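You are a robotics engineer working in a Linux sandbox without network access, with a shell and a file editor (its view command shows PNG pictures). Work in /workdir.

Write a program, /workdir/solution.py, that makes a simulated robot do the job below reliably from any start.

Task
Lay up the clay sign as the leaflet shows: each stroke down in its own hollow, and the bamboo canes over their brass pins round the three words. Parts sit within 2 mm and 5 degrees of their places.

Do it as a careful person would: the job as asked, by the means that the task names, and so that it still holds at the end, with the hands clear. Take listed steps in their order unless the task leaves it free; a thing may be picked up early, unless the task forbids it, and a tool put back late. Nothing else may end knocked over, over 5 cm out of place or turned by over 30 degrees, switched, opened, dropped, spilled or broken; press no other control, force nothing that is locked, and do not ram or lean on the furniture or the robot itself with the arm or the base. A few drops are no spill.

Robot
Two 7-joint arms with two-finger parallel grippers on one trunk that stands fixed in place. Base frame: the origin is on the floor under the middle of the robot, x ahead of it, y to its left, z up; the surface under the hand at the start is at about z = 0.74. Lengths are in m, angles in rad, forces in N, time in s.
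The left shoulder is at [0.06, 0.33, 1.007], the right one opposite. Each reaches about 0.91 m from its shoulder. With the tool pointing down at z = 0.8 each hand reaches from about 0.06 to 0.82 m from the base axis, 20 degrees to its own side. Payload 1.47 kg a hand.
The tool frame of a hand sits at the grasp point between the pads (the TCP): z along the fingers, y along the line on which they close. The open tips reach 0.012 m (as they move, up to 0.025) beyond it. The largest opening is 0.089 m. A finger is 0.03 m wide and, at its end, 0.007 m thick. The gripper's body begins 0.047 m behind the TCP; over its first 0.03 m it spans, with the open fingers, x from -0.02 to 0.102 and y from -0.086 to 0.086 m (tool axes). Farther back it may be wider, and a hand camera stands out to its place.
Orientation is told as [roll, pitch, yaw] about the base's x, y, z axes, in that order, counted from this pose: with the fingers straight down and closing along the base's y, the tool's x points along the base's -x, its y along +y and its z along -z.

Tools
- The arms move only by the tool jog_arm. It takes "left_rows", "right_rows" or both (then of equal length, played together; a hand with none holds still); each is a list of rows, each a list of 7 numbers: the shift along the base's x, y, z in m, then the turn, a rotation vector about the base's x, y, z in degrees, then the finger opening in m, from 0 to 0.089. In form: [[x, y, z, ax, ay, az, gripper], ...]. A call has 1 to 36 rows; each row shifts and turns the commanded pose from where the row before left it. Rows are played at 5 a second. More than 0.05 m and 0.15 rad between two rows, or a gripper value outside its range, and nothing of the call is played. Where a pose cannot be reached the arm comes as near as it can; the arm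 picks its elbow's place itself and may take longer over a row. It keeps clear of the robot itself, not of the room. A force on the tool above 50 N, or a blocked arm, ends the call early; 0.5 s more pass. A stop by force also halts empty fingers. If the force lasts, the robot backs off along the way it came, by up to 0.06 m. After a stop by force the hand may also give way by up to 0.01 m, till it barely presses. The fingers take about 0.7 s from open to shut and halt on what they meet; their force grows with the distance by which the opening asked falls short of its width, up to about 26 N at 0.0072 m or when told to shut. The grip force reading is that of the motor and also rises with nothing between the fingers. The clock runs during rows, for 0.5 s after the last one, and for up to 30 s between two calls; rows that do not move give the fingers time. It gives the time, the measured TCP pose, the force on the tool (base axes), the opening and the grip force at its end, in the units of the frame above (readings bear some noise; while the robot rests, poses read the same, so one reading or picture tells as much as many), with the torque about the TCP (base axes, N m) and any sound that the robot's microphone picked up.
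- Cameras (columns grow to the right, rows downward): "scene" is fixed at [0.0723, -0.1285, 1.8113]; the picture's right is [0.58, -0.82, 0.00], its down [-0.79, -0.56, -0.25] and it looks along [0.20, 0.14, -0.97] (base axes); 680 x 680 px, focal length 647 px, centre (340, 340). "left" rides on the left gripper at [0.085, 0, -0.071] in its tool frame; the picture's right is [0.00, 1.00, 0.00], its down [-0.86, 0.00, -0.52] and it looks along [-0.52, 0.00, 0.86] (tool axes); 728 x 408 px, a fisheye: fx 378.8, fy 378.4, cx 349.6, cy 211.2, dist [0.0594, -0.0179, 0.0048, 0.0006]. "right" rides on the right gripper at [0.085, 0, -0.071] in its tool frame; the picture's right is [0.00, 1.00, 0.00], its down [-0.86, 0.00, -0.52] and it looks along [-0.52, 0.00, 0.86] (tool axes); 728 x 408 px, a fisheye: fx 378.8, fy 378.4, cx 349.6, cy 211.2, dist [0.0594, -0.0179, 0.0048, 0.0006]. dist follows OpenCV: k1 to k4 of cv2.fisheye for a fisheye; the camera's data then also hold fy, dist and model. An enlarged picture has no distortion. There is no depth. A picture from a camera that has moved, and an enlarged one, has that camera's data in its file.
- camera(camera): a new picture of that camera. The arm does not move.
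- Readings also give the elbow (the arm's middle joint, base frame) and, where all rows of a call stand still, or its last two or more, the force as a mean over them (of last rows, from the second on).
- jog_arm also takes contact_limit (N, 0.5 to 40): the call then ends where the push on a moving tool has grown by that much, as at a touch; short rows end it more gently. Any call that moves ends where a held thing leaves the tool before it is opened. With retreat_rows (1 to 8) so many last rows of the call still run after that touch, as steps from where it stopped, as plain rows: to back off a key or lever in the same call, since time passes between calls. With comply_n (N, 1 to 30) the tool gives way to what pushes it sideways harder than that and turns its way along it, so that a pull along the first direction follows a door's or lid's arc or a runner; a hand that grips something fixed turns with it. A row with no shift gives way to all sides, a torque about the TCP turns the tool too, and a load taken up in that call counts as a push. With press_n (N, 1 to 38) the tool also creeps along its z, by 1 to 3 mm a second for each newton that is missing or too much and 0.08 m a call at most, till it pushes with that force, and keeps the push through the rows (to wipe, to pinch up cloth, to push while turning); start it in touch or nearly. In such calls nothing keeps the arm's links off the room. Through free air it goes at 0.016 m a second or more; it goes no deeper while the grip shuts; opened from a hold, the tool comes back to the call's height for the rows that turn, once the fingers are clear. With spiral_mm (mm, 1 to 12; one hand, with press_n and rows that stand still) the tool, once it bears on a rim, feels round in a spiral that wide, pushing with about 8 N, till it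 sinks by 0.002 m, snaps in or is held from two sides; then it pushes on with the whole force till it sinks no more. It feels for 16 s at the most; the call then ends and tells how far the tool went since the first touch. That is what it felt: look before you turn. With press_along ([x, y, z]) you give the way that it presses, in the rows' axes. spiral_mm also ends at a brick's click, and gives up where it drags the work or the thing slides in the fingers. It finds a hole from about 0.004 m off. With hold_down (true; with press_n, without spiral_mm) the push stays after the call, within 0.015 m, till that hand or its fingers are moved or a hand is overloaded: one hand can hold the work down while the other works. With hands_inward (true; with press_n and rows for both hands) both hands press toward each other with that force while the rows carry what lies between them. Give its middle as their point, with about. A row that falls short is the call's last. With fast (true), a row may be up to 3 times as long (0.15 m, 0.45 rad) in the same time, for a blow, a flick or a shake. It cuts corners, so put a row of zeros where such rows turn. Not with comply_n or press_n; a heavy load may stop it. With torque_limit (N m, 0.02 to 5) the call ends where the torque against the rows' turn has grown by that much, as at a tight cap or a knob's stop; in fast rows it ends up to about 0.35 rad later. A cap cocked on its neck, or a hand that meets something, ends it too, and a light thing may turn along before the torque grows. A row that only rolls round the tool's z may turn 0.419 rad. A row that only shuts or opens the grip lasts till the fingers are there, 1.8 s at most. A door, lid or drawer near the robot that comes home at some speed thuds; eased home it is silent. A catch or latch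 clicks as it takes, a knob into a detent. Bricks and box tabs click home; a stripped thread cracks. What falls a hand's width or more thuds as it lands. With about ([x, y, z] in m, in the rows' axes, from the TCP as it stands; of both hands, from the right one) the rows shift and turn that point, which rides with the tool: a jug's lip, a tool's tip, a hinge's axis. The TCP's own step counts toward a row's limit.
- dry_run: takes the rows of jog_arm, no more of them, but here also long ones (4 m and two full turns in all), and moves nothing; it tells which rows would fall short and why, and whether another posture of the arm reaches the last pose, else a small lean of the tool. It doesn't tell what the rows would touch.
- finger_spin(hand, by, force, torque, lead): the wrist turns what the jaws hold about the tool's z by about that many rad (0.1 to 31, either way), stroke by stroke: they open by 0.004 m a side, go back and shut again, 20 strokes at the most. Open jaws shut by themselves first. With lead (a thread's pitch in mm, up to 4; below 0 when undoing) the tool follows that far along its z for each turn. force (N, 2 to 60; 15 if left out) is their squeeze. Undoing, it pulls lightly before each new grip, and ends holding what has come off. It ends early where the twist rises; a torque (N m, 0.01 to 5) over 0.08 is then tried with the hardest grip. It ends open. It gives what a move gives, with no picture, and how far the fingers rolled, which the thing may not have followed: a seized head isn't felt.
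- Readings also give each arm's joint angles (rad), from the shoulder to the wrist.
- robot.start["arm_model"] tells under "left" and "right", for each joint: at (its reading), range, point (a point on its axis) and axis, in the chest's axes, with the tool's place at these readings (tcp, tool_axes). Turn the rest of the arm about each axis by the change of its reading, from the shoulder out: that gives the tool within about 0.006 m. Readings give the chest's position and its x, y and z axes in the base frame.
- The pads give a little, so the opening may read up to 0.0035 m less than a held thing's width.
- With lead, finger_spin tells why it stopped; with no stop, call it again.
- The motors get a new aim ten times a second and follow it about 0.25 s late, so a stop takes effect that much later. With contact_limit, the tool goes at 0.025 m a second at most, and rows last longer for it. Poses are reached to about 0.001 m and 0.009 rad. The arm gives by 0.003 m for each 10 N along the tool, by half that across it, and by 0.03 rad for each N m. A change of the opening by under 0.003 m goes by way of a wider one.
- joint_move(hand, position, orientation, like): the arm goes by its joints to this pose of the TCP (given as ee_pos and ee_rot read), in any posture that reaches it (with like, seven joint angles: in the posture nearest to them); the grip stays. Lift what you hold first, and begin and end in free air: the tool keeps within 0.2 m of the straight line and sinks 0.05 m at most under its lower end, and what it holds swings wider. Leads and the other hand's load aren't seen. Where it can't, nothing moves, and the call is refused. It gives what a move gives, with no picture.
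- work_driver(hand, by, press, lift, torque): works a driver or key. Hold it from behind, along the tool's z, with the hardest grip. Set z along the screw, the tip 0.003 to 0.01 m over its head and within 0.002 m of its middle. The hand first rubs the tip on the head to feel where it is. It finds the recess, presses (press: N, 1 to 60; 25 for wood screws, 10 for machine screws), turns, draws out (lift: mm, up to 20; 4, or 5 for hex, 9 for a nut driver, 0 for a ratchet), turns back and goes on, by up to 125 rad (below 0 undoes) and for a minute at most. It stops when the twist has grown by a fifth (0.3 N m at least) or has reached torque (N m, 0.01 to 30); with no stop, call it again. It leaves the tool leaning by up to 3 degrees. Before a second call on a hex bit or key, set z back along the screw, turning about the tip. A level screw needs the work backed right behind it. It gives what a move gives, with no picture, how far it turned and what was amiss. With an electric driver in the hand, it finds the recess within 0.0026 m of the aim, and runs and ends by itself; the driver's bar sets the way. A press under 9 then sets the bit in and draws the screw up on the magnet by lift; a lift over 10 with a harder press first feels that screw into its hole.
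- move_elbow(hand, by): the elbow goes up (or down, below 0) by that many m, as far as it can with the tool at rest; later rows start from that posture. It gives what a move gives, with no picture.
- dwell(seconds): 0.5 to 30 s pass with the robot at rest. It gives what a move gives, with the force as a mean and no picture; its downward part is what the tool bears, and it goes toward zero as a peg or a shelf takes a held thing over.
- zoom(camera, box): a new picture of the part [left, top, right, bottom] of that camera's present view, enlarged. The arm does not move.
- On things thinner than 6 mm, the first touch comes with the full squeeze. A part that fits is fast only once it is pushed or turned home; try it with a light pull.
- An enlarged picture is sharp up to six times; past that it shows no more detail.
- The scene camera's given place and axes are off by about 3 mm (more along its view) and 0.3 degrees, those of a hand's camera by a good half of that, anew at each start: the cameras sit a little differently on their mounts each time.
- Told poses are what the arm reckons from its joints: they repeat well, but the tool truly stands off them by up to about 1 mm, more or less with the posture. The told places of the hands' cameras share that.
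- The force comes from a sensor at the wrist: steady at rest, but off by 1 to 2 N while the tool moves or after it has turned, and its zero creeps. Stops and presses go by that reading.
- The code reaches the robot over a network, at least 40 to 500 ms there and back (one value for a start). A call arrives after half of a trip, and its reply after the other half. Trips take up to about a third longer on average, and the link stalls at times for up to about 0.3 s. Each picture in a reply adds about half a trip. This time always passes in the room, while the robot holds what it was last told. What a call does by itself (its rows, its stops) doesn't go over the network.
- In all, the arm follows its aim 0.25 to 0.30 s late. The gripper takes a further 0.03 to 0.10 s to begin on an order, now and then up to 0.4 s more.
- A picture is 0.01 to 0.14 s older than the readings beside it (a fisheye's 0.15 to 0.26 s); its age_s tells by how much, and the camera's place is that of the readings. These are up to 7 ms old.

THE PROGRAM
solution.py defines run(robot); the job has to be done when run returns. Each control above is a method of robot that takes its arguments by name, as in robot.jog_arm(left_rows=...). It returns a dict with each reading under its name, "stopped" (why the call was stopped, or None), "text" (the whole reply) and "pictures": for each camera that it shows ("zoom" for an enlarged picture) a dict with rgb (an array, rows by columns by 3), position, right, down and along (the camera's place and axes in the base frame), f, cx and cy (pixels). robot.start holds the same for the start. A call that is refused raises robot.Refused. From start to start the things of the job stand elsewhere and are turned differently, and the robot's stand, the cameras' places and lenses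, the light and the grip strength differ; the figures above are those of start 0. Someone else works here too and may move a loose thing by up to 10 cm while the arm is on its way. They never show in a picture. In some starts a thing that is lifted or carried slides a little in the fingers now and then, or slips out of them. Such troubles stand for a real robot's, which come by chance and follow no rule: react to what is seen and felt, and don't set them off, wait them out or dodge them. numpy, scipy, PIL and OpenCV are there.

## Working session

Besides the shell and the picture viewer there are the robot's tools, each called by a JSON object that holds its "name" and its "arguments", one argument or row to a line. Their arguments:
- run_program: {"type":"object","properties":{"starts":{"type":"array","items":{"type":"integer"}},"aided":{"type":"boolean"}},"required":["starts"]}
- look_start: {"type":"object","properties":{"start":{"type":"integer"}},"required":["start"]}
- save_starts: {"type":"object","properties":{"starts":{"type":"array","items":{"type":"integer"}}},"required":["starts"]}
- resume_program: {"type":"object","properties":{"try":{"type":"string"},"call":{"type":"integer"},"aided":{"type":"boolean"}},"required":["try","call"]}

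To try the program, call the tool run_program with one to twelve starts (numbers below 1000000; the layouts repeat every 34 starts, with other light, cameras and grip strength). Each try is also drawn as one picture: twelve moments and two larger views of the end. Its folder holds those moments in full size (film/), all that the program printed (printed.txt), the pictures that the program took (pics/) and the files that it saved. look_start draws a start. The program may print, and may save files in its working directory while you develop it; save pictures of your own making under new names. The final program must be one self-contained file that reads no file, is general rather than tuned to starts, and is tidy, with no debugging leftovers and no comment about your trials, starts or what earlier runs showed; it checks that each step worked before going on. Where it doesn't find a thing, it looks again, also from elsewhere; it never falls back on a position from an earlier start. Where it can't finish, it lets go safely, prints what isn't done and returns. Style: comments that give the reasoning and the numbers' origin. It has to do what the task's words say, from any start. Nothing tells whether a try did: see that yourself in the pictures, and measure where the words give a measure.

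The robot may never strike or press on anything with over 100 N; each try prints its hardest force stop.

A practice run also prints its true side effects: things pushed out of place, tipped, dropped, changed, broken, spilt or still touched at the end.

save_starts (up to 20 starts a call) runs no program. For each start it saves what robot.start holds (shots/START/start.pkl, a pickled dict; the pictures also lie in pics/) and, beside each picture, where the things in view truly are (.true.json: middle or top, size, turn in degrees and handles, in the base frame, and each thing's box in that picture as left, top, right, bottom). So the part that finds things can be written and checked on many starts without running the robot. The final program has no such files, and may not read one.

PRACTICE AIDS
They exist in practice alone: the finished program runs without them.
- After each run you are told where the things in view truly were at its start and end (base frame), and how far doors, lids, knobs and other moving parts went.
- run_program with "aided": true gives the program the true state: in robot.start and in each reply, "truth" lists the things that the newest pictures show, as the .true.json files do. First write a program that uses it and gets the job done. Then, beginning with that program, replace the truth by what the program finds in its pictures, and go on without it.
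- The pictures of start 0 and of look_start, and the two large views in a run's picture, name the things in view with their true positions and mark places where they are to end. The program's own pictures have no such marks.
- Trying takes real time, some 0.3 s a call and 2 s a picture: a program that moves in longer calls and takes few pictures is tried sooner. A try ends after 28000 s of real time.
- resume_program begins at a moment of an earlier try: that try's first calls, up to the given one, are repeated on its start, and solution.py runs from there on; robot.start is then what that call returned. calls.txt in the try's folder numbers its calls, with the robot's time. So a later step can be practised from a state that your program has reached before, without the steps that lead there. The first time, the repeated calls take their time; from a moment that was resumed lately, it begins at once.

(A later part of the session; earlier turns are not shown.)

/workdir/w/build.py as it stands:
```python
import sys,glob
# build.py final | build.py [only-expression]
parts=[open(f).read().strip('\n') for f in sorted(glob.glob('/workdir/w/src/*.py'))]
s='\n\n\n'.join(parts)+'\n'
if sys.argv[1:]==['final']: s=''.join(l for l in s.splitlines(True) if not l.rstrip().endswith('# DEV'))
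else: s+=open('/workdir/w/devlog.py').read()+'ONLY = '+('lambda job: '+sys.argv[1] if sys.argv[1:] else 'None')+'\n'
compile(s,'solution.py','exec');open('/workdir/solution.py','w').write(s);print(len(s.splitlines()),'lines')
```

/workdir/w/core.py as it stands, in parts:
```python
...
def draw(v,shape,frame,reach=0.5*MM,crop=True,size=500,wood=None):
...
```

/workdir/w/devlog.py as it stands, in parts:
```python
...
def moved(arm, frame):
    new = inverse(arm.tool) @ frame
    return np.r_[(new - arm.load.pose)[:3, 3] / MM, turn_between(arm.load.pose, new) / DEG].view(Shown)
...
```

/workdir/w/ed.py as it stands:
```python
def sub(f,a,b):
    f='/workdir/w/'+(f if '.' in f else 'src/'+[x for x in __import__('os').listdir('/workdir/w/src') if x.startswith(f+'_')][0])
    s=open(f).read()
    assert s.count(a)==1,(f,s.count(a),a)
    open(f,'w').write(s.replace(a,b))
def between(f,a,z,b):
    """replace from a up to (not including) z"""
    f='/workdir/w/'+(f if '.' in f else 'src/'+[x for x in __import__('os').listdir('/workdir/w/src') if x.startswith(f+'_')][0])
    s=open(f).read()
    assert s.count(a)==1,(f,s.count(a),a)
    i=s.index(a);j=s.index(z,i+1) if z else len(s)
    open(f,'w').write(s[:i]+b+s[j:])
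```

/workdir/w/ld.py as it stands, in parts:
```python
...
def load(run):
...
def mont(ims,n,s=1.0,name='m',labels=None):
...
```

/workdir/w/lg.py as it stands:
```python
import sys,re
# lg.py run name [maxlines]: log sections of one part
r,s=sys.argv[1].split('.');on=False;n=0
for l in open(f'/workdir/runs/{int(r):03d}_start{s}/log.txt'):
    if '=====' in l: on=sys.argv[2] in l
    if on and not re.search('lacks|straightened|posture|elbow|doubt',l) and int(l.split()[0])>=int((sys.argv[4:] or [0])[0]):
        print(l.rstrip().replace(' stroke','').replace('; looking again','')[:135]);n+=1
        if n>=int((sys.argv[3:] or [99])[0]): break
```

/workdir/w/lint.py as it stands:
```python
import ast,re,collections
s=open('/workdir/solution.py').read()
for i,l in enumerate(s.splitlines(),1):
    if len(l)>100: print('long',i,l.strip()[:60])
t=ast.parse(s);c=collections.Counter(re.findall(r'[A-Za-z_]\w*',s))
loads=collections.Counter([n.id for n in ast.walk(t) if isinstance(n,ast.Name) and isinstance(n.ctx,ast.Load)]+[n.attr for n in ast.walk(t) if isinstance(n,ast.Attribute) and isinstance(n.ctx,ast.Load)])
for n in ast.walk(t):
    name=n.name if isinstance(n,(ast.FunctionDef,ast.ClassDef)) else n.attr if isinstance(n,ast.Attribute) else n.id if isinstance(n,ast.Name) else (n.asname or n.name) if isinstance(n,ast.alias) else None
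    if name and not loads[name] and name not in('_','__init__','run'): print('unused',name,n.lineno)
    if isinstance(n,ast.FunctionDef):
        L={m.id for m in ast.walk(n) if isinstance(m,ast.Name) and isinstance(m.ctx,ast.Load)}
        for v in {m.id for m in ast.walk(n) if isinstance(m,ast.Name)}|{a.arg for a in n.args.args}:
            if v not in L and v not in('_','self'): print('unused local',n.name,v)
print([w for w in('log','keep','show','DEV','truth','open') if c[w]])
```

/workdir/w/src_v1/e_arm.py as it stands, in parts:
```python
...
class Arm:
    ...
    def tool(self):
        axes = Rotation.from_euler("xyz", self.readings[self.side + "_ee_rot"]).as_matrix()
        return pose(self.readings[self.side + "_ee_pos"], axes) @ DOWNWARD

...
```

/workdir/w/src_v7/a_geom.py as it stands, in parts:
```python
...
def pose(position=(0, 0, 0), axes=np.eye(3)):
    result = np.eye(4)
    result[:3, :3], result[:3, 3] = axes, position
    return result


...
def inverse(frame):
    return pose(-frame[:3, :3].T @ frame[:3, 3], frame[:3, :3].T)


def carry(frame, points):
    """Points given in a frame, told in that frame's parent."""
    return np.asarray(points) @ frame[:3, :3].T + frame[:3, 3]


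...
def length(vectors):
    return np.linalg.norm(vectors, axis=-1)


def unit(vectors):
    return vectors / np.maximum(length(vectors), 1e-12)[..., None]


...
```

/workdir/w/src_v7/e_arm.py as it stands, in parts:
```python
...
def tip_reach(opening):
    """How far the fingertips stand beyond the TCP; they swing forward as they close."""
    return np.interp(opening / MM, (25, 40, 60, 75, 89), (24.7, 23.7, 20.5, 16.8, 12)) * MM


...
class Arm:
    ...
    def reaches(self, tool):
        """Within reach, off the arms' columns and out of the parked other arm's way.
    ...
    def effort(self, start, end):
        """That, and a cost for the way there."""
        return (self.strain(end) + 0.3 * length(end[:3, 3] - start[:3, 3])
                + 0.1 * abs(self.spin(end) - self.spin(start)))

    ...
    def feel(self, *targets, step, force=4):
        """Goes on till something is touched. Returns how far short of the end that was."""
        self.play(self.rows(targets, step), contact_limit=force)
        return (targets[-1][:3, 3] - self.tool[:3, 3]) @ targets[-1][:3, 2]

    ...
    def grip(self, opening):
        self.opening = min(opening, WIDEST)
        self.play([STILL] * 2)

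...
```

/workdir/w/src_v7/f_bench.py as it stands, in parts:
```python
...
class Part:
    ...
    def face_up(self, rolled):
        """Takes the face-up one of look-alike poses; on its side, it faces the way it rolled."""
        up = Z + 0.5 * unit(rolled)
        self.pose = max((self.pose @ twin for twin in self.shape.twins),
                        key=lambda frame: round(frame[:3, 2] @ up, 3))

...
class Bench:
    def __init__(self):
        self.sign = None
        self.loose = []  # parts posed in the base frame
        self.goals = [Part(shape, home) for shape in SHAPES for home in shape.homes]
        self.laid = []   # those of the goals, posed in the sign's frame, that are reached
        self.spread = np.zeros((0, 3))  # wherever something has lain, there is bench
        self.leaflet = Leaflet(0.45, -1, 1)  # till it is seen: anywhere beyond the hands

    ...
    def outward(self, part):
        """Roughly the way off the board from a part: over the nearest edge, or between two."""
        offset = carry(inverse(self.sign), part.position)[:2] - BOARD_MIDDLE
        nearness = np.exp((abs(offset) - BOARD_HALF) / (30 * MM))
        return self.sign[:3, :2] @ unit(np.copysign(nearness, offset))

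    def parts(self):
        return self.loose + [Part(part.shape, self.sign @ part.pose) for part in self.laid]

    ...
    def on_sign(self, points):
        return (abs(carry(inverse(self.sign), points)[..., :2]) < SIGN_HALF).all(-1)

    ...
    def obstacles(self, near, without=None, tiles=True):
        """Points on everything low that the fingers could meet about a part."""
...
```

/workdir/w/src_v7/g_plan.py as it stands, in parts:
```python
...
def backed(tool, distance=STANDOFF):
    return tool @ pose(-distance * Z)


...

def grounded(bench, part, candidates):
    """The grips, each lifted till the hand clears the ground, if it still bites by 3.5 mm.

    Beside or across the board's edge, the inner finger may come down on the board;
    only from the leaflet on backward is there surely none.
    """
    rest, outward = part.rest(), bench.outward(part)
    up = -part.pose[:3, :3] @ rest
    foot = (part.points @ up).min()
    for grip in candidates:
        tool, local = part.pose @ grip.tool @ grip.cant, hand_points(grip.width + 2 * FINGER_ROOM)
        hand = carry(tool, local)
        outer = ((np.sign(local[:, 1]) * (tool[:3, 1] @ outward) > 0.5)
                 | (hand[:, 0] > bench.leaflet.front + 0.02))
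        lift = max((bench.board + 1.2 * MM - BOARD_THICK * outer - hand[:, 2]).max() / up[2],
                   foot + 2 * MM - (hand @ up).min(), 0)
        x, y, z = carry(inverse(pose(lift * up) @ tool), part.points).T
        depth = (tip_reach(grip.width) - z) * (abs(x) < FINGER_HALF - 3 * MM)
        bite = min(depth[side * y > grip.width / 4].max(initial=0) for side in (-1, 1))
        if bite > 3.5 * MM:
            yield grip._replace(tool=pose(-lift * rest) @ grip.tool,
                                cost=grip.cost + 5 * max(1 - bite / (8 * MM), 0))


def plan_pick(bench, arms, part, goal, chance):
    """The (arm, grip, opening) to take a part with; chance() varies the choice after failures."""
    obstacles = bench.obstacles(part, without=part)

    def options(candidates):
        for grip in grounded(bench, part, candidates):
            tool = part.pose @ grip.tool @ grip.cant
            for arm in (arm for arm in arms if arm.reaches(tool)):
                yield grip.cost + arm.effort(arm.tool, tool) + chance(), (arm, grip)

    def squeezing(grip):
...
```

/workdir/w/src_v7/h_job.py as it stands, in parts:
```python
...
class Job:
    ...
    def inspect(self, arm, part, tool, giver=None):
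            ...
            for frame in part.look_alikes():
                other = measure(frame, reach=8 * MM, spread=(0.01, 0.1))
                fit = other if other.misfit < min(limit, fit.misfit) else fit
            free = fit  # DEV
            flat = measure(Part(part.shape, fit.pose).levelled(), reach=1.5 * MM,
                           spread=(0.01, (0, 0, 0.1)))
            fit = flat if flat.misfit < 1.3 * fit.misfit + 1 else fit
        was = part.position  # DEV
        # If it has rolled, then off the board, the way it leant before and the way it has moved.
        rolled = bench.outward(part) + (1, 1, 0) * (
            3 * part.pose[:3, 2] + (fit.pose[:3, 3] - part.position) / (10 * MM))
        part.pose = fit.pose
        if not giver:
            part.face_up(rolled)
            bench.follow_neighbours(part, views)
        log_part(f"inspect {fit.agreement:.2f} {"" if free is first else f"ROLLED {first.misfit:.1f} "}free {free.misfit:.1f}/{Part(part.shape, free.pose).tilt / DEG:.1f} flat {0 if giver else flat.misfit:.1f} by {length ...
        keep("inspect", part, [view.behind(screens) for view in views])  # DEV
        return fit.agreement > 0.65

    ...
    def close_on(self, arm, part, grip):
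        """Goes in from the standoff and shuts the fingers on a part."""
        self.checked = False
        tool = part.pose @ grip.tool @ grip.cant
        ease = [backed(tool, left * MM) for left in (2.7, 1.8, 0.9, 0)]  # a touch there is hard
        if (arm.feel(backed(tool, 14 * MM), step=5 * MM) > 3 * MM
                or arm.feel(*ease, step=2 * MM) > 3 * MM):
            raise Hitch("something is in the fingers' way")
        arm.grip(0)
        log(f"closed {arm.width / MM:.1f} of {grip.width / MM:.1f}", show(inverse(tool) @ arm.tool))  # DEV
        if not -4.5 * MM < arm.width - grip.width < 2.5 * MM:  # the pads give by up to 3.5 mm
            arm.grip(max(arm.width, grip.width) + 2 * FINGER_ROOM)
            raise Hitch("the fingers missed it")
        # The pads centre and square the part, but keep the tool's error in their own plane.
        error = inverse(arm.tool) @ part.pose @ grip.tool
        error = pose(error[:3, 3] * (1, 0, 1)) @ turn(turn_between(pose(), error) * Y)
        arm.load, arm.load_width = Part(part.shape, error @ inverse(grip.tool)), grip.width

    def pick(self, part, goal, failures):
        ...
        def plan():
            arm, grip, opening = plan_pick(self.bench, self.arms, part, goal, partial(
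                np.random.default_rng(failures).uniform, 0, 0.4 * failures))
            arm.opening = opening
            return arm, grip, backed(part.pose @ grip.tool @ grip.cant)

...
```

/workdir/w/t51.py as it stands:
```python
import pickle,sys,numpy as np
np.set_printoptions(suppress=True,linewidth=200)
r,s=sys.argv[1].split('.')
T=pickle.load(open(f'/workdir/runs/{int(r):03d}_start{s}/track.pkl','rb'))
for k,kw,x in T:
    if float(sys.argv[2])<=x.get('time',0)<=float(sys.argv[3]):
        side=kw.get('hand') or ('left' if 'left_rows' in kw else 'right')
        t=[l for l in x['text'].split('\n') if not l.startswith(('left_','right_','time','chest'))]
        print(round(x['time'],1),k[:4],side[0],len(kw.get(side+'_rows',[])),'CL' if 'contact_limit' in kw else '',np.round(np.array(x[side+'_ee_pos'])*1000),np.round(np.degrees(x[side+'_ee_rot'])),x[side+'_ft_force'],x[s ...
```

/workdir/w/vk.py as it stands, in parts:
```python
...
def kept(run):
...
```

```bash
cd /workdir/runs/023_start30600; ls pics | tail; python - <<'E'
import json,glob
for f in sorted(glob.glob('pics/*true.json')):
    j=json.load(open(f))
    print(f,[t for t in (j if isinstance(j,list) else j.values()) if 'short blue' in str(t)])
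E
python -c "
import json;print(str(json.load(open('/workdir/shots/1/pics/000_scene.true.json')))[:400])"
```

```text
291_scene.json
291_scene.png
293_scene.json
293_scene.png
{'time_s': 0.0, 'things': [{'name': 'three-square sign', 'centre': [0.544, 0.135, 0.756], 'size': [0.406, 0.154, 0.019], 'yaw': -89.0, 'tilt': 0, 'foot_top_z': [0.746, 0.766], 'box': [173, 230, 420, 368]}, {'name': 'long straight green stroke', 'centre': [0.565, 0.491, 0.753], 'size': [0.011, 0.062, 0.014], 'yaw': 88.0, 'tilt': 0, 'foot_top_z': [0.746, 0.76], 'box': [97, 410, 121, 445]}, {'name': 
```

```bash
cd /workdir/runs/023_start30600; python - <<'E'
import json,cv2,numpy as np
out=[]
for n in (291,293):
    j=json.load(open(f'pics/{n}_scene.json'));im=cv2.imread(f'pics/{n}_scene.png')
    d=np.array([0.49,0.09,0.765])-j['position'];z=d@j['along'];u=j['cx']+j['f']*(d@j['right'])/z;v=j['cy']+j['f']*(d@j['down'])/z
    u,v=int(u),int(v);out.append(cv2.resize(im[v-60:v+60,u-60:u+60],None,fx=5,fy=5,interpolation=cv2.INTER_CUBIC))
cv2.imwrite('/workdir/w/m.png',np.hstack(out))
E
```

```text
(no output)
```

View /workdir/w/m.png

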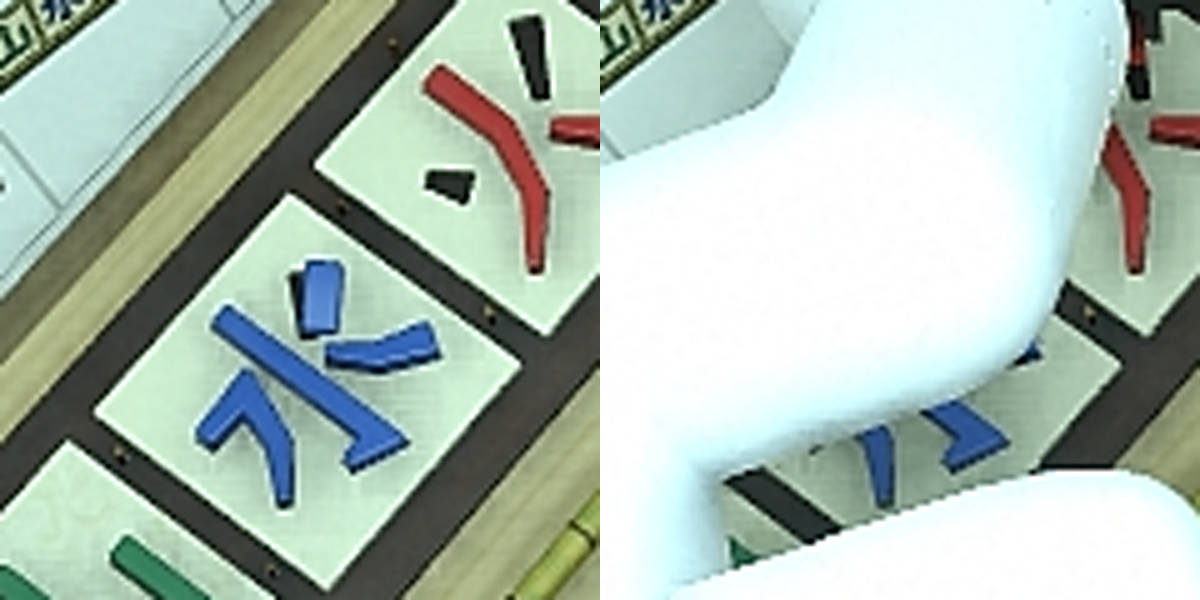

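```bash
cd /workdir/runs/022_start30600; python - <<'E'
import cv2
im=cv2.imread('film/06_377s.png');print(im.shape)
cv2.imwrite('/workdir/w/m.png',im)
E
cd /workdir/w; python t51.py 22.30600 329 366
```

```text
(400, 640, 3)
329.6 jog_ r 5  [475. -95. 830.] [  0.   0. 178.] [0.2, 0.0, -0.2] 0.0149 [ 0.3  0.2  0.2  2.2 -0.1  0.7  0.6] 
333.5 jog_ r 11  [ 279. -380.  819.] [   1.    2. -176.] [-0.1, 0.1, 0.1] 0.0167 [-0.1 -0.7 -0.1  3.1 -0.1  0.7 -0.2] 
335.7 jog_ r 6  [ 303. -298.  817.] [   1.    2. -176.] [-0.2, 0.0, -0.2] 0.0167 [ 0.1 -0.6  0.1  3.   0.   0.6  0.1] 
339.2 jog_ r 7 CL [ 304. -303.  785.] [   0.   -0. -175.] [0.1, -0.1, 0.1] 0.0167 [ 0.1 -0.4  0.   3.   0.   0.5  0. ] 
341.7 jog_ r 9 CL [ 304. -302.  771.] [   0.    0. -175.] [-0.3, 0.0, 1.6] 0.0167 [ 0.1 -0.3  0.   3.   0.   0.4  0. ] 
343.0 jog_ r 2  [ 304. -301.  771.] [   0.    0. -175.] [-0.6, 0.3, 3.4] 0.0089 [ 0.1 -0.3  0.   3.   0.   0.4  0. ] 
344.5 jog_ r 4  [ 303. -302.  818.] [   0.    0. -175.] [0.0, 0.1, -0.2] 0.0089 [ 0.1 -0.5  0.   3.   0.   0.7  0. ] 
347.2 jog_ r 9  [ 505. -134.  822.] [   0.    0. -175.] [0.4, 0.2, 0.1] 0.0089 [ 0.2  0.3  0.2  2.2 -0.1  0.7  0.4] 
349.6 jog_ r 9 CL [ 505. -134.  782.] [   0.    0. -175.] [0.1, -0.1, 0.1] 0.0089 [ 0.2  0.4  0.2  2.2 -0.1  0.6  0.4] 
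351.6 jog_ r 11 CL [ 505. -134.  777.] [   0.    0. -175.] [-0.1, 0.1, 0.9] 0.0089 [ 0.2  0.4  0.2  2.2 -0.1  0.6  0.4] 
352.9 jog_ r 2  [ 505. -134.  777.] [   0.    0. -175.] [-0.1, 0.0, -0.2] 0.0167 [ 0.2  0.4  0.2  2.2 -0.1  0.6  0.4] 
354.8 jog_ r 6  [ 505. -134.  822.] [   0.    0. -175.] [-0.2, 0.1, -0.4] 0.0167 [ 0.2  0.3  0.2  2.2 -0.1  0.7  0.4] 
356.9 jog_ r 6  [ 496. -223.  820.] [   0.    0. -150.] [-0.2, 0.2, -0.2] 0.0208 [ 0.1  0.2  0.2  2.3 -0.   0.7 -0.2] 
359.1 jog_ r 6  [ 484. -139.  821.] [   0.    0. -150.] [0.0, -0.2, -0.2] 0.0208 [ 0.2  0.2  0.2  2.2 -0.1  0.7 -0. ] 
362.1 jog_ r 7 CL [ 483. -138.  792.] [   0.   -0. -153.] [0.1, 0.0, 0.0] 0.0208 [ 0.2  0.3  0.2  2.3 -0.1  0.6  0. ] 
364.6 jog_ r 9 CL [ 483. -139.  777.] [   0.    0. -153.] [0.1, -0.2, 0.0] 0.0208 [ 0.2  0.3  0.2  2.3 -0.1  0.6  0. ] 
365.9 jog_ r 2  [ 483. -139.  777.] [   0.    0. -153.] [0.0, -0.1, 0.2] 0.0132 [ 0.2  0.3  0.2  2.3 -0.1  0.6  0. ] 
```

View /workdir/w/m.png

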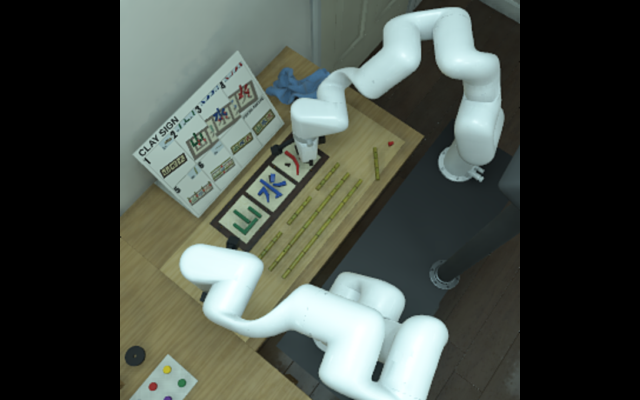

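```bash
cd /workdir/w; export OMP_NUM_THREADS=1 OPENBLAS_NUM_THREADS=1; cat > t50.py <<'E'
from vk import *
K=kept('22.30600')
ims=[];lab=[]
sb=[k for k in K if k['n']==68][0]
for k in K:
    if k['n'] in (71,72,81):
        v=k['get']()[-1];v.screens=[]
        ims.append(draw(v,sb['shape'],sb['prior'],size=400,crop=True));lab.append(str(k['n']))
im=cv2.imread('/workdir/runs/022_start30600/film/06_377s.png')[:,:,::-1]
ims.append(np.ascontiguousarray(cv2.resize(im[160:210,248:298],(400,400),interpolation=cv2.INTER_CUBIC)));lab.append('377')
mont(ims,4,labels=lab)
E
python t50.py
```

```text
(no output)
```

View /workdir/w/m.png

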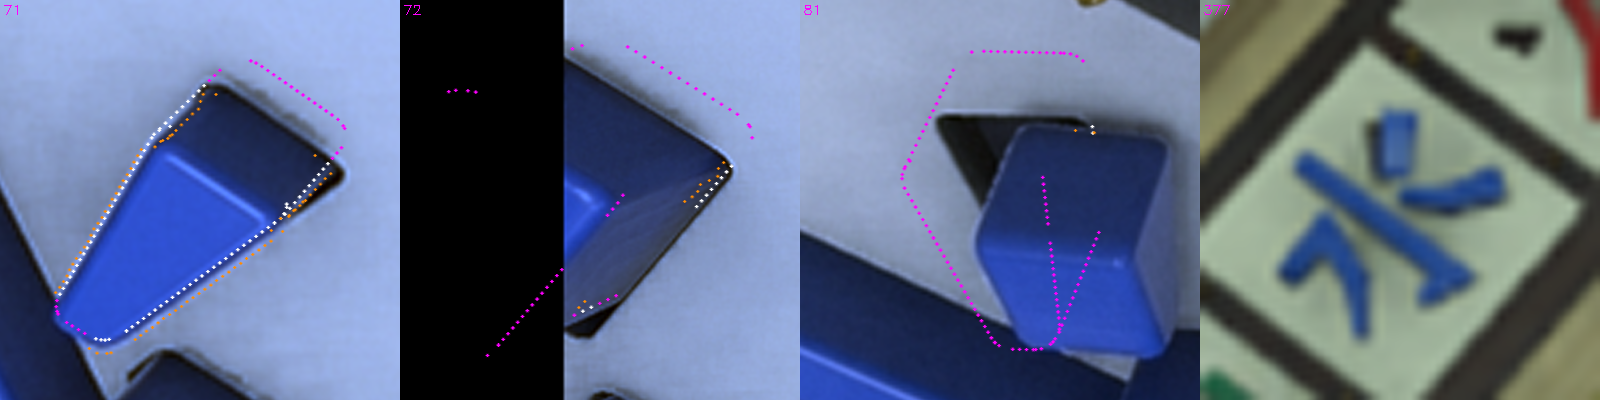

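```bash
cd /workdir/w; python lg.py 22.30616 'short cane' 70 | grep -v -E 'sight|in place|tap'; python lg.py 21.20416 'short cane' 70 | grep -v -E 'sight|in place|tap' | tail -22
```

```text
551 ===== short cane try 0
557 inspect 0.96 free 1.9/0.1 flat 1.9 by 2  [409.7 355.9 753.8 0 0 -90.1]  #87
557 plan left w12.0 c0.31 spin273 [5.5 0 21.2 0 0 -180]
564 closed 12.0 of 12.0 [-0.4 -0.6 -0.2 0 0.4 -0.1]
582 ===== short cane try 0
591 inspect 0.96 free 1.7/0.1 flat 1.7 by 2  [409.1 66.8 754.2 0 0 -90.5]  #91
591 plan left w12.0 c0.80 spin230 [33.3 0 21.2 0 0 -180]
598 closed 12.5 of 12.0 [-0.9 -0.6 -0.5 0.2 -0.5 0.2]
615 ===== short cane try 0
630 neighbour long cane 0.85/338 [2.4 -1.8 0.1]
630 inspect 0.87 free 4.1/0.1 flat 4.1 by 3  [290.3 175.5 753.4 0 0 92.1]  #95
630 plan right w12.0 c0.20 TIGHT spin153 [0 0 21.2 0 0 -180]
638 !!! short cane: something is in the fingers' way
648 ===== short cane try 1
663 neighbour long cane 0.88/339 [-0.3 0.7 0.8]
663 inspect 0.89 free 3.6/0.4 flat 3.6 by 2  [290.1 175.5 753.7 0 0 -87.9]  #99
663 plan right w12.0 c0.50 spin154 [-16.6 0 21.2 0 0 0]
671 !!! short cane: something is in the fingers' way
683 ===== short cane try 2
695 neighbour long cane 0.86/331 [0.1 -0.1 -0.3]
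695 inspect 0.87 free 4.1/0.3 flat 4.1 by 2  [290.2 175.6 753.4 0 0 92.1]  #103
695 plan right w12.0 c0.39 spin154 [11.1 0 21.2 0 0 -180]
703 !!! short cane: something is in the fingers' way
712 ===== short cane try 3
723 neighbour long cane 0.94/314 [-0.1 0.9 1]
723 inspect 0.91 free 3.0/0.1 flat 3.0 by 3  [290 176.1 754.2 0 0 -87.9]  #107
723 plan left w12.0 c0.50 spin57 [-16.6 0 21.2 0 0 0]
732 closed 12.5 of 12.0 [-0.8 0.4 -2.6 0 0.3 -0.3]
749 ===== short cane try 0
759 inspect 0.04 free 33.6/9.6 flat 34.3 by 14  [344.1 -212 752.5 0 0 52.1]  #111
759 !!! short cane: it isn't where it was
766 ===== short cane try 1
774 inspect 0.83 free 5.0/0.3 flat 5.1 by 2  [345.6 -228.9 747.3 0 0 -146.3]  #115
774 plan right w12.0 c1.55 spin166 [0 0 25.1 0 0 0]
782 closed 12.5 of 12.0 [-1.1 -1 0.3 0 0.1 -0.2]
603 plan right w12.0 c0.69 TIGHT spin154 [-27.7 0 21.2 0 0 0]
611 !!! short cane: something is in the fingers' way
621 ===== short cane try 1
631 inspect 0.94 free 2.4/0.2 flat 2.6 by 2  [291.4 174.9 753 0 0 92.3]  #101
631 plan left w12.0 c0.39 TIGHT spin56 [11.1 0 21.2 0 0 -180]
638 !!! short cane: something is in the fingers' way
643 ===== short cane try 2
655 inspect 0.91 free 2.8/0.3 flat 2.9 by 2  [292 174.5 753.3 0 0 92.3]  #105
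655 plan right w12.0 c0.89 TIGHT spin155 [38.8 0 21.2 0 0 -180]
662 inspect 0.93 free 2.7/0.4 flat 2.7 by 0  [291.8 174.6 753.6 0 0 92.3]  #107
662 plan right w12.0 c0.20 spin153 [0 0 21.2 0 0 -180]
668 inspect 0.93 free 2.7/0.1 flat 2.7 by 0  [291.9 174.5 753.4 0 0 92.3]  #109
668 plan right w12.0 c0.97 TIGHT spin155 [44.4 0 21.2 0 0 -180]
678 closed 12.2 of 12.0 [0 0 0.2 0.1 0.1 -0.2]
696 ===== short cane try 0
708 inspect 0.87 ROLLED 18.8 free 3.4/16.2 flat 4.1 by 33  [347.1 -230.3 745.6 -90 0 -147.8]  #113
708 plan left w14.0 c3.43 spin89 [-38.8 -25.9 0 90 0 0]
714 inspect 0.94 ROLLED 10.7 free 2.5/0.0 flat 2.4 by 1  [347.4 -229.5 746.9 0 0 -148.1]  #115
714 plan right w12.0 c1.44 spin168 [-5.5 0 24.7 0 0 0]
726 inspect 0.88 free 3.0/0.7 flat 2.8 by 0  [347.4 -229.7 746.8 0 0 -148.3]  #117
726 plan right w12.0 c1.34 spin168 [0 0 24.7 0 0 0]
734 closed 12.2 of 12.0 [0.1 -0.3 -0.3 -0.1 0 0]
```

```bash
cd /workdir/w; export OMP_NUM_THREADS=1 OPENBLAS_NUM_THREADS=1; python t51.py 22.30616 628 735 | grep -E 'CL' | cut -c1-100; python vk.py 4 420 22.30616:95,99 full
```

```text
635.6 jog_ r 7 CL [290. 176. 789.] [ -0.   0. -88.] [-0.1, 0.2, 0.1] 0.0163 [ 0.8  0.6  0.4  1.9 -0.
638.4 jog_ r 9 CL [291. 176. 778.] [  1.   0. -88.] [0.0, -0.3, 1.3] 0.0163 [ 0.8  0.6  0.4  1.9 -0.
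668.8 jog_ r 7 CL [290. 193. 789.] [  0.   0. -88.] [-0.4, 0.2, 0.3] 0.0203 [ 1.1  0.6  0.1  1.8 -0.
671.4 jog_ r 9 CL [289. 193. 778.] [  0.   0. -88.] [0.0, 0.6, 3.1] 0.0203 [ 1.1  0.6  0.   1.8 -0. 
700.2 jog_ r 6 CL [290. 187. 789.] [  0.  -0. -88.] [0.0, 0.2, 0.4] 0.0203 [ 0.8  0.6  0.4  1.8 -0.3
702.9 jog_ r 9 CL [290. 187. 778.] [ -0.  -0. -88.] [-0.6, 0.0, 0.9] 0.0203 [ 0.8  0.6  0.4  1.8 -0.
727.8 jog_ l 6 CL [290. 193. 790.] [  0.  -0. -88.] [0.0, -0.1, 0.0] 0.0203 [ 0.3 -0.3  0.3  3.   0.
730.5 jog_ l 9 CL [290. 192. 778.] [  0.   0. -88.] [-0.2, 0.0, 1.4] 0.0203 [ 0.3 -0.3  0.3  3.   0.
```

View /workdir/w/m.png

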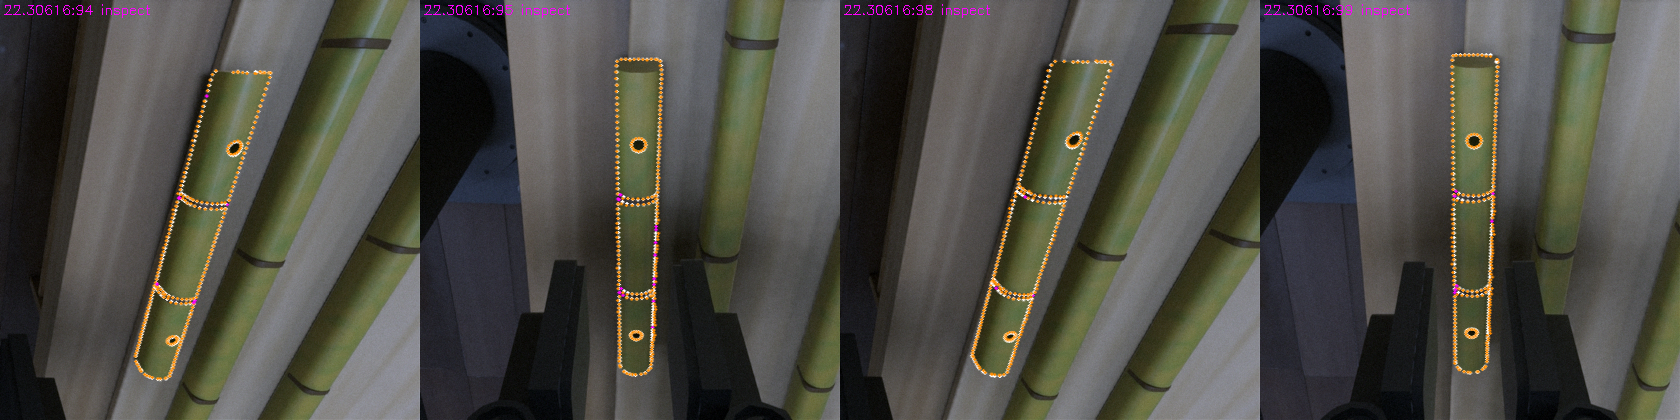

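```bash
cd /workdir/w; python t51.py 22.30600 682 885 | grep -E 'CL' | cut -c1-92; grep -n -A6 'def unit' src/a_geom.py; grep -n 'bare' src/b_model.py; grep -n 'outward(' src/*.py; cat ed.py; grep -n 'plan_pick' *.py | grep -v -E '^(solution|core)' | head
```

```text
689.2 jog_ l 7 CL [499.  70. 800.] [  0.   0. -56.] [-0.2, 0.3, 0.1] 0.0181 [ 1.   0.4 -0.5 
691.0 jog_ l 9 CL [500.  70. 793.] [  0.  -0. -56.] [-0.4, 0.1, 0.8] 0.0181 [ 1.   0.4 -0.4 
727.5 jog_ l 7 CL [499.  71. 800.] [  0.  -0. -56.] [0.2, 0.1, 0.2] 0.0181 [ 0.9  0.4 -0.3  
729.6 jog_ l 9 CL [501.  71. 793.] [  0.   0. -57.] [-0.5, 0.2, 1.6] 0.0181 [ 0.9  0.4 -0.3 
764.2 jog_ l 7 CL [499.  71. 800.] [  0.   0. -57.] [0.1, 0.1, 0.0] 0.0181 [ 0.9  0.4 -0.4  
766.4 jog_ l 9 CL [500.  70. 792.] [  0.  -0. -56.] [-2.0, 2.3, 6.0] 0.0181 [ 0.9  0.4 -0.4 
802.8 jog_ l 7 CL [499.  70. 800.] [  0.   0. -56.] [-0.1, 0.0, -0.2] 0.0181 [ 0.9  0.4 -0.4
804.7 jog_ l 9 CL [500.  71. 793.] [ -0.   0. -56.] [-1.0, 1.1, 2.7] 0.0181 [ 0.9  0.4 -0.4 
838.5 jog_ l 7 CL [500.  70. 800.] [  0.   0. -57.] [-0.1, -0.1, -0.1] 0.0181 [ 1.   0.4 -0.
840.3 jog_ l 9 CL [500.  71. 792.] [  0.   0. -57.] [-0.1, 0.0, 0.1] 0.0181 [ 1.   0.4 -0.4 
880.3 jog_ l 7 CL [500.  72. 800.] [  0.   0. 124.] [0.0, -0.4, 0.0] 0.0219 [ 0.4  0.4  0.2 
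882.2 jog_ l 9 CL [500.  72. 793.] [  0.  -0. 124.] [0.0, 0.2, 0.0] 0.0219 [ 0.4  0.4  0.2  
75:def unit(vectors):
76-    return vectors / np.maximum(length(vectors), 1e-12)[..., None]
77-
78-
79-def angle(first, second):
80-    return np.arccos(np.clip(unit(first) @ unit(second), -1, 1))
81-
110:    bare = TILE_TOP + 0.5 * MM  # left free under the fingertips, so that it can go right in
151:    bare = 3.5 * MM  # the pads must reach the flat of its sides; it slides down the last 1.5 mm
src/f_bench.py:95:    def outward(self, part):
src/f_bench.py:139:        x, y, _ = self.outward(subject)
src/f_bench.py:252:            part.face_up(self.outward(part))
src/g_plan.py:212:    rest, outward = part.rest(), bench.outward(part)
src/h_job.py:121:            self.travel(arm, self.aside(arm, tool, bench.outward(part)))
src/h_job.py:140:        rolled = bench.outward(part) + (1, 1, 0) * (
def sub(f,a,b):
    f='/workdir/w/'+(f if '.' in f else 'src/'+[x for x in __import__('os').listdir('/workdir/w/src') if x.startswith(f+'_')][0])
    s=open(f).read()
    assert s.count(a)==1,(f,s.count(a),a)
    open(f,'w').write(s.replace(a,b))
def between(f,a,z,b):
    """replace from a up to (not including) z"""
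    f='/workdir/w/'+(f if '.' in f else 'src/'+[x for x in __import__('os').listdir('/workdir/w/src') if x.startswith(f+'_')][0])
    s=open(f).read()
    assert s.count(a)==1,(f,s.count(a),a)
    i=s.index(a);j=s.index(z,i+1) if z else len(s)
    open(f,'w').write(s[:i]+b+s[j:])
e19.py:26:sub('h','''            arm, grip = plan_pick(self.bench''','''            arm, grip, opening = plan_pick(self.bench''')
e4.py:250:def plan_pick(bench, arms, part, goal, chance):
e9.py:70:def plan_pick(bench, arms, part, goal, chance):
e9.py:137:            arm, grip = plan_pick(self.bench, self.arms, part, goal, partial(
t32.py:11:        if f.f_code.co_name=='plan_pick': q=f.f_locals['part'];print(q.shape.name,mock2.show(q.pose),q.rest())
t4.py:10:    arm,grip=plan_pick(b,job.arms,p,g,lambda:0);c,home=plan_laying(b,arm,p,g,grip)
t4.py:19:    arm,grip=plan_pick(b,job.arms,p,g,lambda:0);t=time.time()-t;c,o,f=plan_passing(b,arm,job.other(arm),g.shape,grip)
```

```bash
cd /workdir/w; cat > e50.py <<'E'
from ed import *
sub('g','''def grounded(bench, part, candidates):''','''def bite(tool, width, part):
    """How far both fingers reach down the sides of a part."""
    x, y, z = carry(inverse(tool), part.points).T
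    depth = (tip_reach(width) - z) * (abs(x) < FINGER_HALF - 3 * MM)
    return min(depth[side * y > width / 4].max(initial=0) for side in (-1, 1))


def grounded(bench, part, candidates):''')
between('g','''        x, y, z = carry(inverse(pose(lift * up) @ tool), part.points).T''','''    obstacles = bench.obstacles(part, without=part)''',
'''        depth = bite(pose(lift * up) @ tool, grip.width, part)
        if depth > 3.5 * MM:
            yield grip._replace(tool=pose(-lift * rest) @ grip.tool,
                                cost=grip.cost + 5 * max(1 - depth / (8 * MM), 0))


def plan_pick(bench, arms, part, goal, failures):
    """The (arm, grip, opening) to take a part with.

    After failures the choice is varied, and kept off where the fingers were stopped.
    """
    chance = partial(np.random.default_rng(failures).uniform, 0, 0.4 * failures)
''')
sub('g','''            for arm in (arm for arm in arms if arm.reaches(tool)):
                yield grip.cost + arm.effort(arm.tool, tool) + chance(), (arm, grip)''',
'''            snags = sum(length((tool - snag)[:3, 3]) < 20 * MM
                        and abs(tool[:3, 1] @ snag[:3, 1]) > 0.9 for snag in bench.snags)
            for arm in (arm for arm in arms if arm.reaches(tool)):
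                yield grip.cost + arm.effort(arm.tool, tool) + 2 * snags + chance(), (arm, grip)''')
sub('f','''        self.spread = np.zeros((0, 3))''','''        self.snags = []  # poses of the tool that the fingers couldn't get to
        self.spread = np.zeros((0, 3))''')
sub('h','''            arm, grip, opening = plan_pick(self.bench, self.arms, part, goal, partial(
                np.random.default_rng(failures).uniform, 0, 0.4 * failures))
''','''            arm, grip, opening = plan_pick(self.bench, self.arms, part, goal, failures)
''')
sub('h','''        if (arm.feel(backed(tool, 14 * MM), step=5 * MM) > 3 * MM
                or arm.feel(*ease, step=2 * MM) > 3 * MM):
''','''        if arm.feel(backed(tool, 14 * MM), step=5 * MM) < 3 * MM:
            arm.feel(*ease, step=2 * MM)
        if bite(arm.tool, grip.width, part) < min(bite(tool, grip.width, part) - 3 * MM, 6 * MM):
            self.bench.snags.append(tool)
''')
sub('f','''    def parts(self):''','''    def downhill(self, part):
        """The way that a part would have toppled: on the sign out of its place, else outward."""
        if not self.on_sign(part.position):
            return self.outward(part)
        ways = [(part.pose - self.sign @ home)[:3, 3] * (1, 1, 0) for home in part.shape.homes]
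        return unit(min(ways, key=length))

    def parts(self):''')
sub('f','part.face_up(self.outward(part))','part.face_up(self.downhill(part))')
sub('h','''        # If it has rolled, then off the board, the way it leant before and the way it has moved.
        rolled = bench.outward(part) + (1, 1, 0) * (
            3 * part.pose[:3, 2] + (fit.pose[:3, 3] - part.position) / (10 * MM))
        part.pose = fit.pose
        if not giver:
            part.face_up(rolled)
''','''        # If it has rolled, then downhill, the way it leant before and the way it has moved.
        rolled = (3 * part.pose[:3, 2] + (fit.pose[:3, 3] - part.position) / (10 * MM)) * (1, 1, 0)
        part.pose = fit.pose
        if not giver:
            part.face_up(rolled + bench.downhill(part))
''')
E
python e50.py && python build.py && python lint.py; cat mock.py | head -70
```

```text
2193 lines
long 930 if "as much as was asked" not in self.readings["stopped"]: l
long 939 log(show(self.tool), show(targets[-1]), np.array(self.readin
long 1024 log("mount", self.side, show(inverse(self.tool) @ fit.pose),
long 1197 log("neighbour", part.shape.name, f"{fit.agreement:.2f}/{fit
long 1293 scores.append((round(score, 2), shape.name, round(fit.agreem
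long 1297 if best_score < 1.75: log("doubt", colour, middle / MM, *sor
long 1746 log("lacks", [s.name for s in shapes if self.bench.lacks(s)]
long 1784 log_part(f"inspect {fit.agreement:.2f} {"" if free is first 
long 1801 log(f"closed {arm.width / MM:.1f} of {grip.width / MM:.1f}",
long 1830 log("plan", arm.side, f"w{grip.width / MM:.1f} c{grip.cost:.
long 1860 log("meeting", show(frame), show(grip.tool @ DOWNWARD), give
long 1909 log("no sign", bench.last.agreement, bench.last.count, pictu
long 1920 log(f"sight s{bench.last.agreement:.2f}/{bench.last.count} p
long 1921 keep("sight", Part(shape, fit.pose), [view.behind(bench.scre
long 1978 if gap > 1.3 * MM or fit.agreement < 0.7 or view.focal[0] > 
long 2085 if self.checked and all(goal in self.bench.laid or SKIP(goal
long 2115 missing = [goal.shape.name for goal in job.bench.goals if go
long 2124 def __str__(s): return '[' + ' '.join(f'{v:.1f}'.replace('-0
long 2125 def show(T): return np.r_[T[:3,3]*1000, Rotation.from_matrix
long 2128 return np.r_[(new - arm.load.pose)[:3, 3] / MM, turn_between
long 2130 if 'job' in DEVS: print(f"{DEVS['job'].arms[0].readings['tim
long 2139 DEVS['worst'] = max(abs(q[2]), abs(q[4]), DEVS['worst']); lo
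long 2142 DEVS['job'] = job; DEVS['t'] = time.time(); DEVS['log'] = op
long 2159 DEVS['track'].append((k, kw, {a: b for a, b in r.items() if 
long 2160 if 'sound' in r['text'] or 'thud' in r['text']: log('SOUND',
long 2166 v = old(self, picture); v.meta = ({k: picture[k] for k in pi
long 2169 P = carry(part.pose, part.shape.points); lo, hi = part.shape
long 2175 if not quiet or not part.upright: log(tag, part.shape.name i
long 2188 if job: DEVS['kept'].append(dict(tag=tag, shape=part and par
long 2189 parts=[(p.shape.name, p.pose) for p in job.bench.parts()], h
long 2191 pickle.dump(DEVS['kept'], open('kept.pkl', 'wb')); pickle.du
long 2192 DEVS['hitches'] = 99; print('real', round(time.time() - DEVS
unused local begin Refused
unused local log_part P
unused __str__ 2124
unused __getattr__ 2152
unused local __getattr__ s
unused P 2169
unused swell 599
['log', 'keep', 'show', 'DEV', 'truth', 'open']
"""Kinematics-only run of the job's planning and paths."""
from kin import *
from t23 import truth
import time,sys
NAMES={'long straight green':'long green','short straight green':'short green','long curved red':'long red','short bamboo cane':'short cane'}
LIM=np.array([[-3.054,3.054],[-2.03,2.03],[-3.054,3.054],[-.05,3.16],[-3.054,3.054],[-1.66,3.11],[-3.054,3.054]])
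M={s:[(unit(np.array(a,float)),np.array(p),at) for p,a,at in zip(m['point'],m['axis'],m['at'])] for s,m in st['arm_model'].items() if s in('left','right')}
T0={s:pose(st['arm_model'][s]['tcp'],Rotation.from_matrix(np.array(st['arm_model'][s]['tool_axes']).T).as_matrix()) for s in M}
def fk(side,q):
    R=np.eye(3);t=np.array(st['chest position']);A=[];P=[]
    for (a,p,at),x in zip(M[side],q):
        A.append(R@a);P.append(R@p+t);r=cv2.Rodrigues(a*(x-at))[0];t=t+R@(p-r@p);R=R@r
    T=pose(t,R)@T0[side];A=np.array(A);P=np.array(P)
    return T,np.c_[np.cross(A,T[:3,3]-P),A].T,P
def solve(side,q,cmd,n=2):
    for i in range(n):
        T,J,P=fk(side,q);e=np.r_[(cmd-T)[:3,3],turn_between(T,cmd)];d=np.linalg.pinv(J)@e;q=q+d/max(1,abs(d).max()/.4)
    return q,P
class Mock:
    class Refused(Exception): pass
    def __init__(s):
        s.start=dict(st);s.q={h:np.array(st[h+'_joint angles']) for h in M};s.cmd={h:fk(h,s.q[h])[0] for h in M};s.w={h:.089 for h in M};s.t=0;s.notes={};s.what=''
        s.start.update(s.read())
    def read(s):
        r=dict(time=s.t,stopped=None)
        for h in M: r.update({h+'_ee_pos':s.cmd[h][:3,3].copy(),h+'_ee_rot':Rotation.from_matrix((s.cmd[h]@DOWNWARD)[:3,:3]).as_euler('xyz'),h+'_joint angles':s.q[h],h+'_gripper_width':s.w[h]})
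        return r
    def note(s,k,v,h):
        import traceback
        key=(s.what,k,h[0],'.'.join(f.name for f in traceback.extract_stack() if 'h_job' in f.filename and f.name not in('attempt','bring')))
        if v<s.notes.get(key,(9e9,))[0]: s.notes[key]=(round(v,2),show(s.cmd[h]@DOWNWARD).round().astype(int))
    def jog_arm(s,left_rows=None,right_rows=None,**kw):
        h='left' if left_rows else 'right';arm=s.job.arms[h=='right'];o=s.job.other(arm)
        for row in np.array(left_rows or right_rows):
            s.w[h]=row[6] or s.closed;s.t+=.2
            if not row[:6].any(): continue
            c=s.cmd[h];s.cmd[h]=c=pose(row[:3])@turn(row[3:6]*DEG,c[:3,3])@c
            if kw.get('contact_limit') and arm.load:
                low=s.job.bench.board-carry(c,arm.load.points)[:,2].min()
                if low>0: s.cmd[h]=raised(c,low);return s.read()
            s.q[h],P=solve(h,s.q[h],c)
            over=np.minimum(s.q[h]-LIM[:,0],LIM[:,1]-s.q[h])
            if over.min()<0: s.note(f'j{over.argmin()+1}',over.min(),h)
            hand=carry(c,hand_points(round(s.w[h],3)));load=carry(c,arm.load.points[::5]) if arm.load else hand[:0];both=np.vstack([hand,load])
            cl=s.job.bench.leaflet.clearance(both)
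            if cl<5*MM: s.note('leaflet',cl/MM,h)
            if length((o.tool-c)[:3,3])<.4:
                cl=hand_clearance(o.tool,o.width,hand[::3])
                if cl<1*MM: s.note('hands',cl/MM,h)
            if arm.load and abs(row[:2]).max()>.008 and load[:,2].min()<.772: s.note('low',(load[:,2].min()-.768)/MM,h)
        return s.read()
    def move_elbow(s,hand,by):
        q=s.q[hand];s.t+=1.8;s.lifts=getattr(s,'lifts',0)+1
        for i in range(60):
            T,J,P=fk(hand,q);n=np.linalg.svd(J)[2][-1]*.1
            z=[fk(hand,q+w*n)[2][3,2]-P[3,2] for w in(1,-1)]
            if max(z)<.0006: break
            q=solve(hand,q+(1,-1)[np.argmax(z)]*n,s.cmd[hand])[0]
        s.q[hand]=q;return s.read()
    def joint_move(s,hand,position,orientation,like):
        s.q[hand]=solve(hand,np.array(like,float),s.cmd[hand],20)[0];s.t+=1.5
        return s.read()
def trial(seed):
    rng=np.random.default_rng(seed);r=Mock();job=r.job=Job(r);b=job.bench;T=truth(seed%34)
    c=[t for t in T if 'sign' in t['name']][0]['centre'];b.sign=pose((*c[:2],.7542))@turn(-np.pi/2*Z);b.leaflet=Leaflet(c[0]+.118,c[1]-.214,c[1]+.214)
    for t in T:
        if 'sign' in t['name']: continue
        n=t['name']
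        for a,z in NAMES.items(): n=n.replace(a,z)
        sh=named(n);yaw=t['yaw']+90*(n=='short cane' and t['size'][1]>t['size'][0])
```

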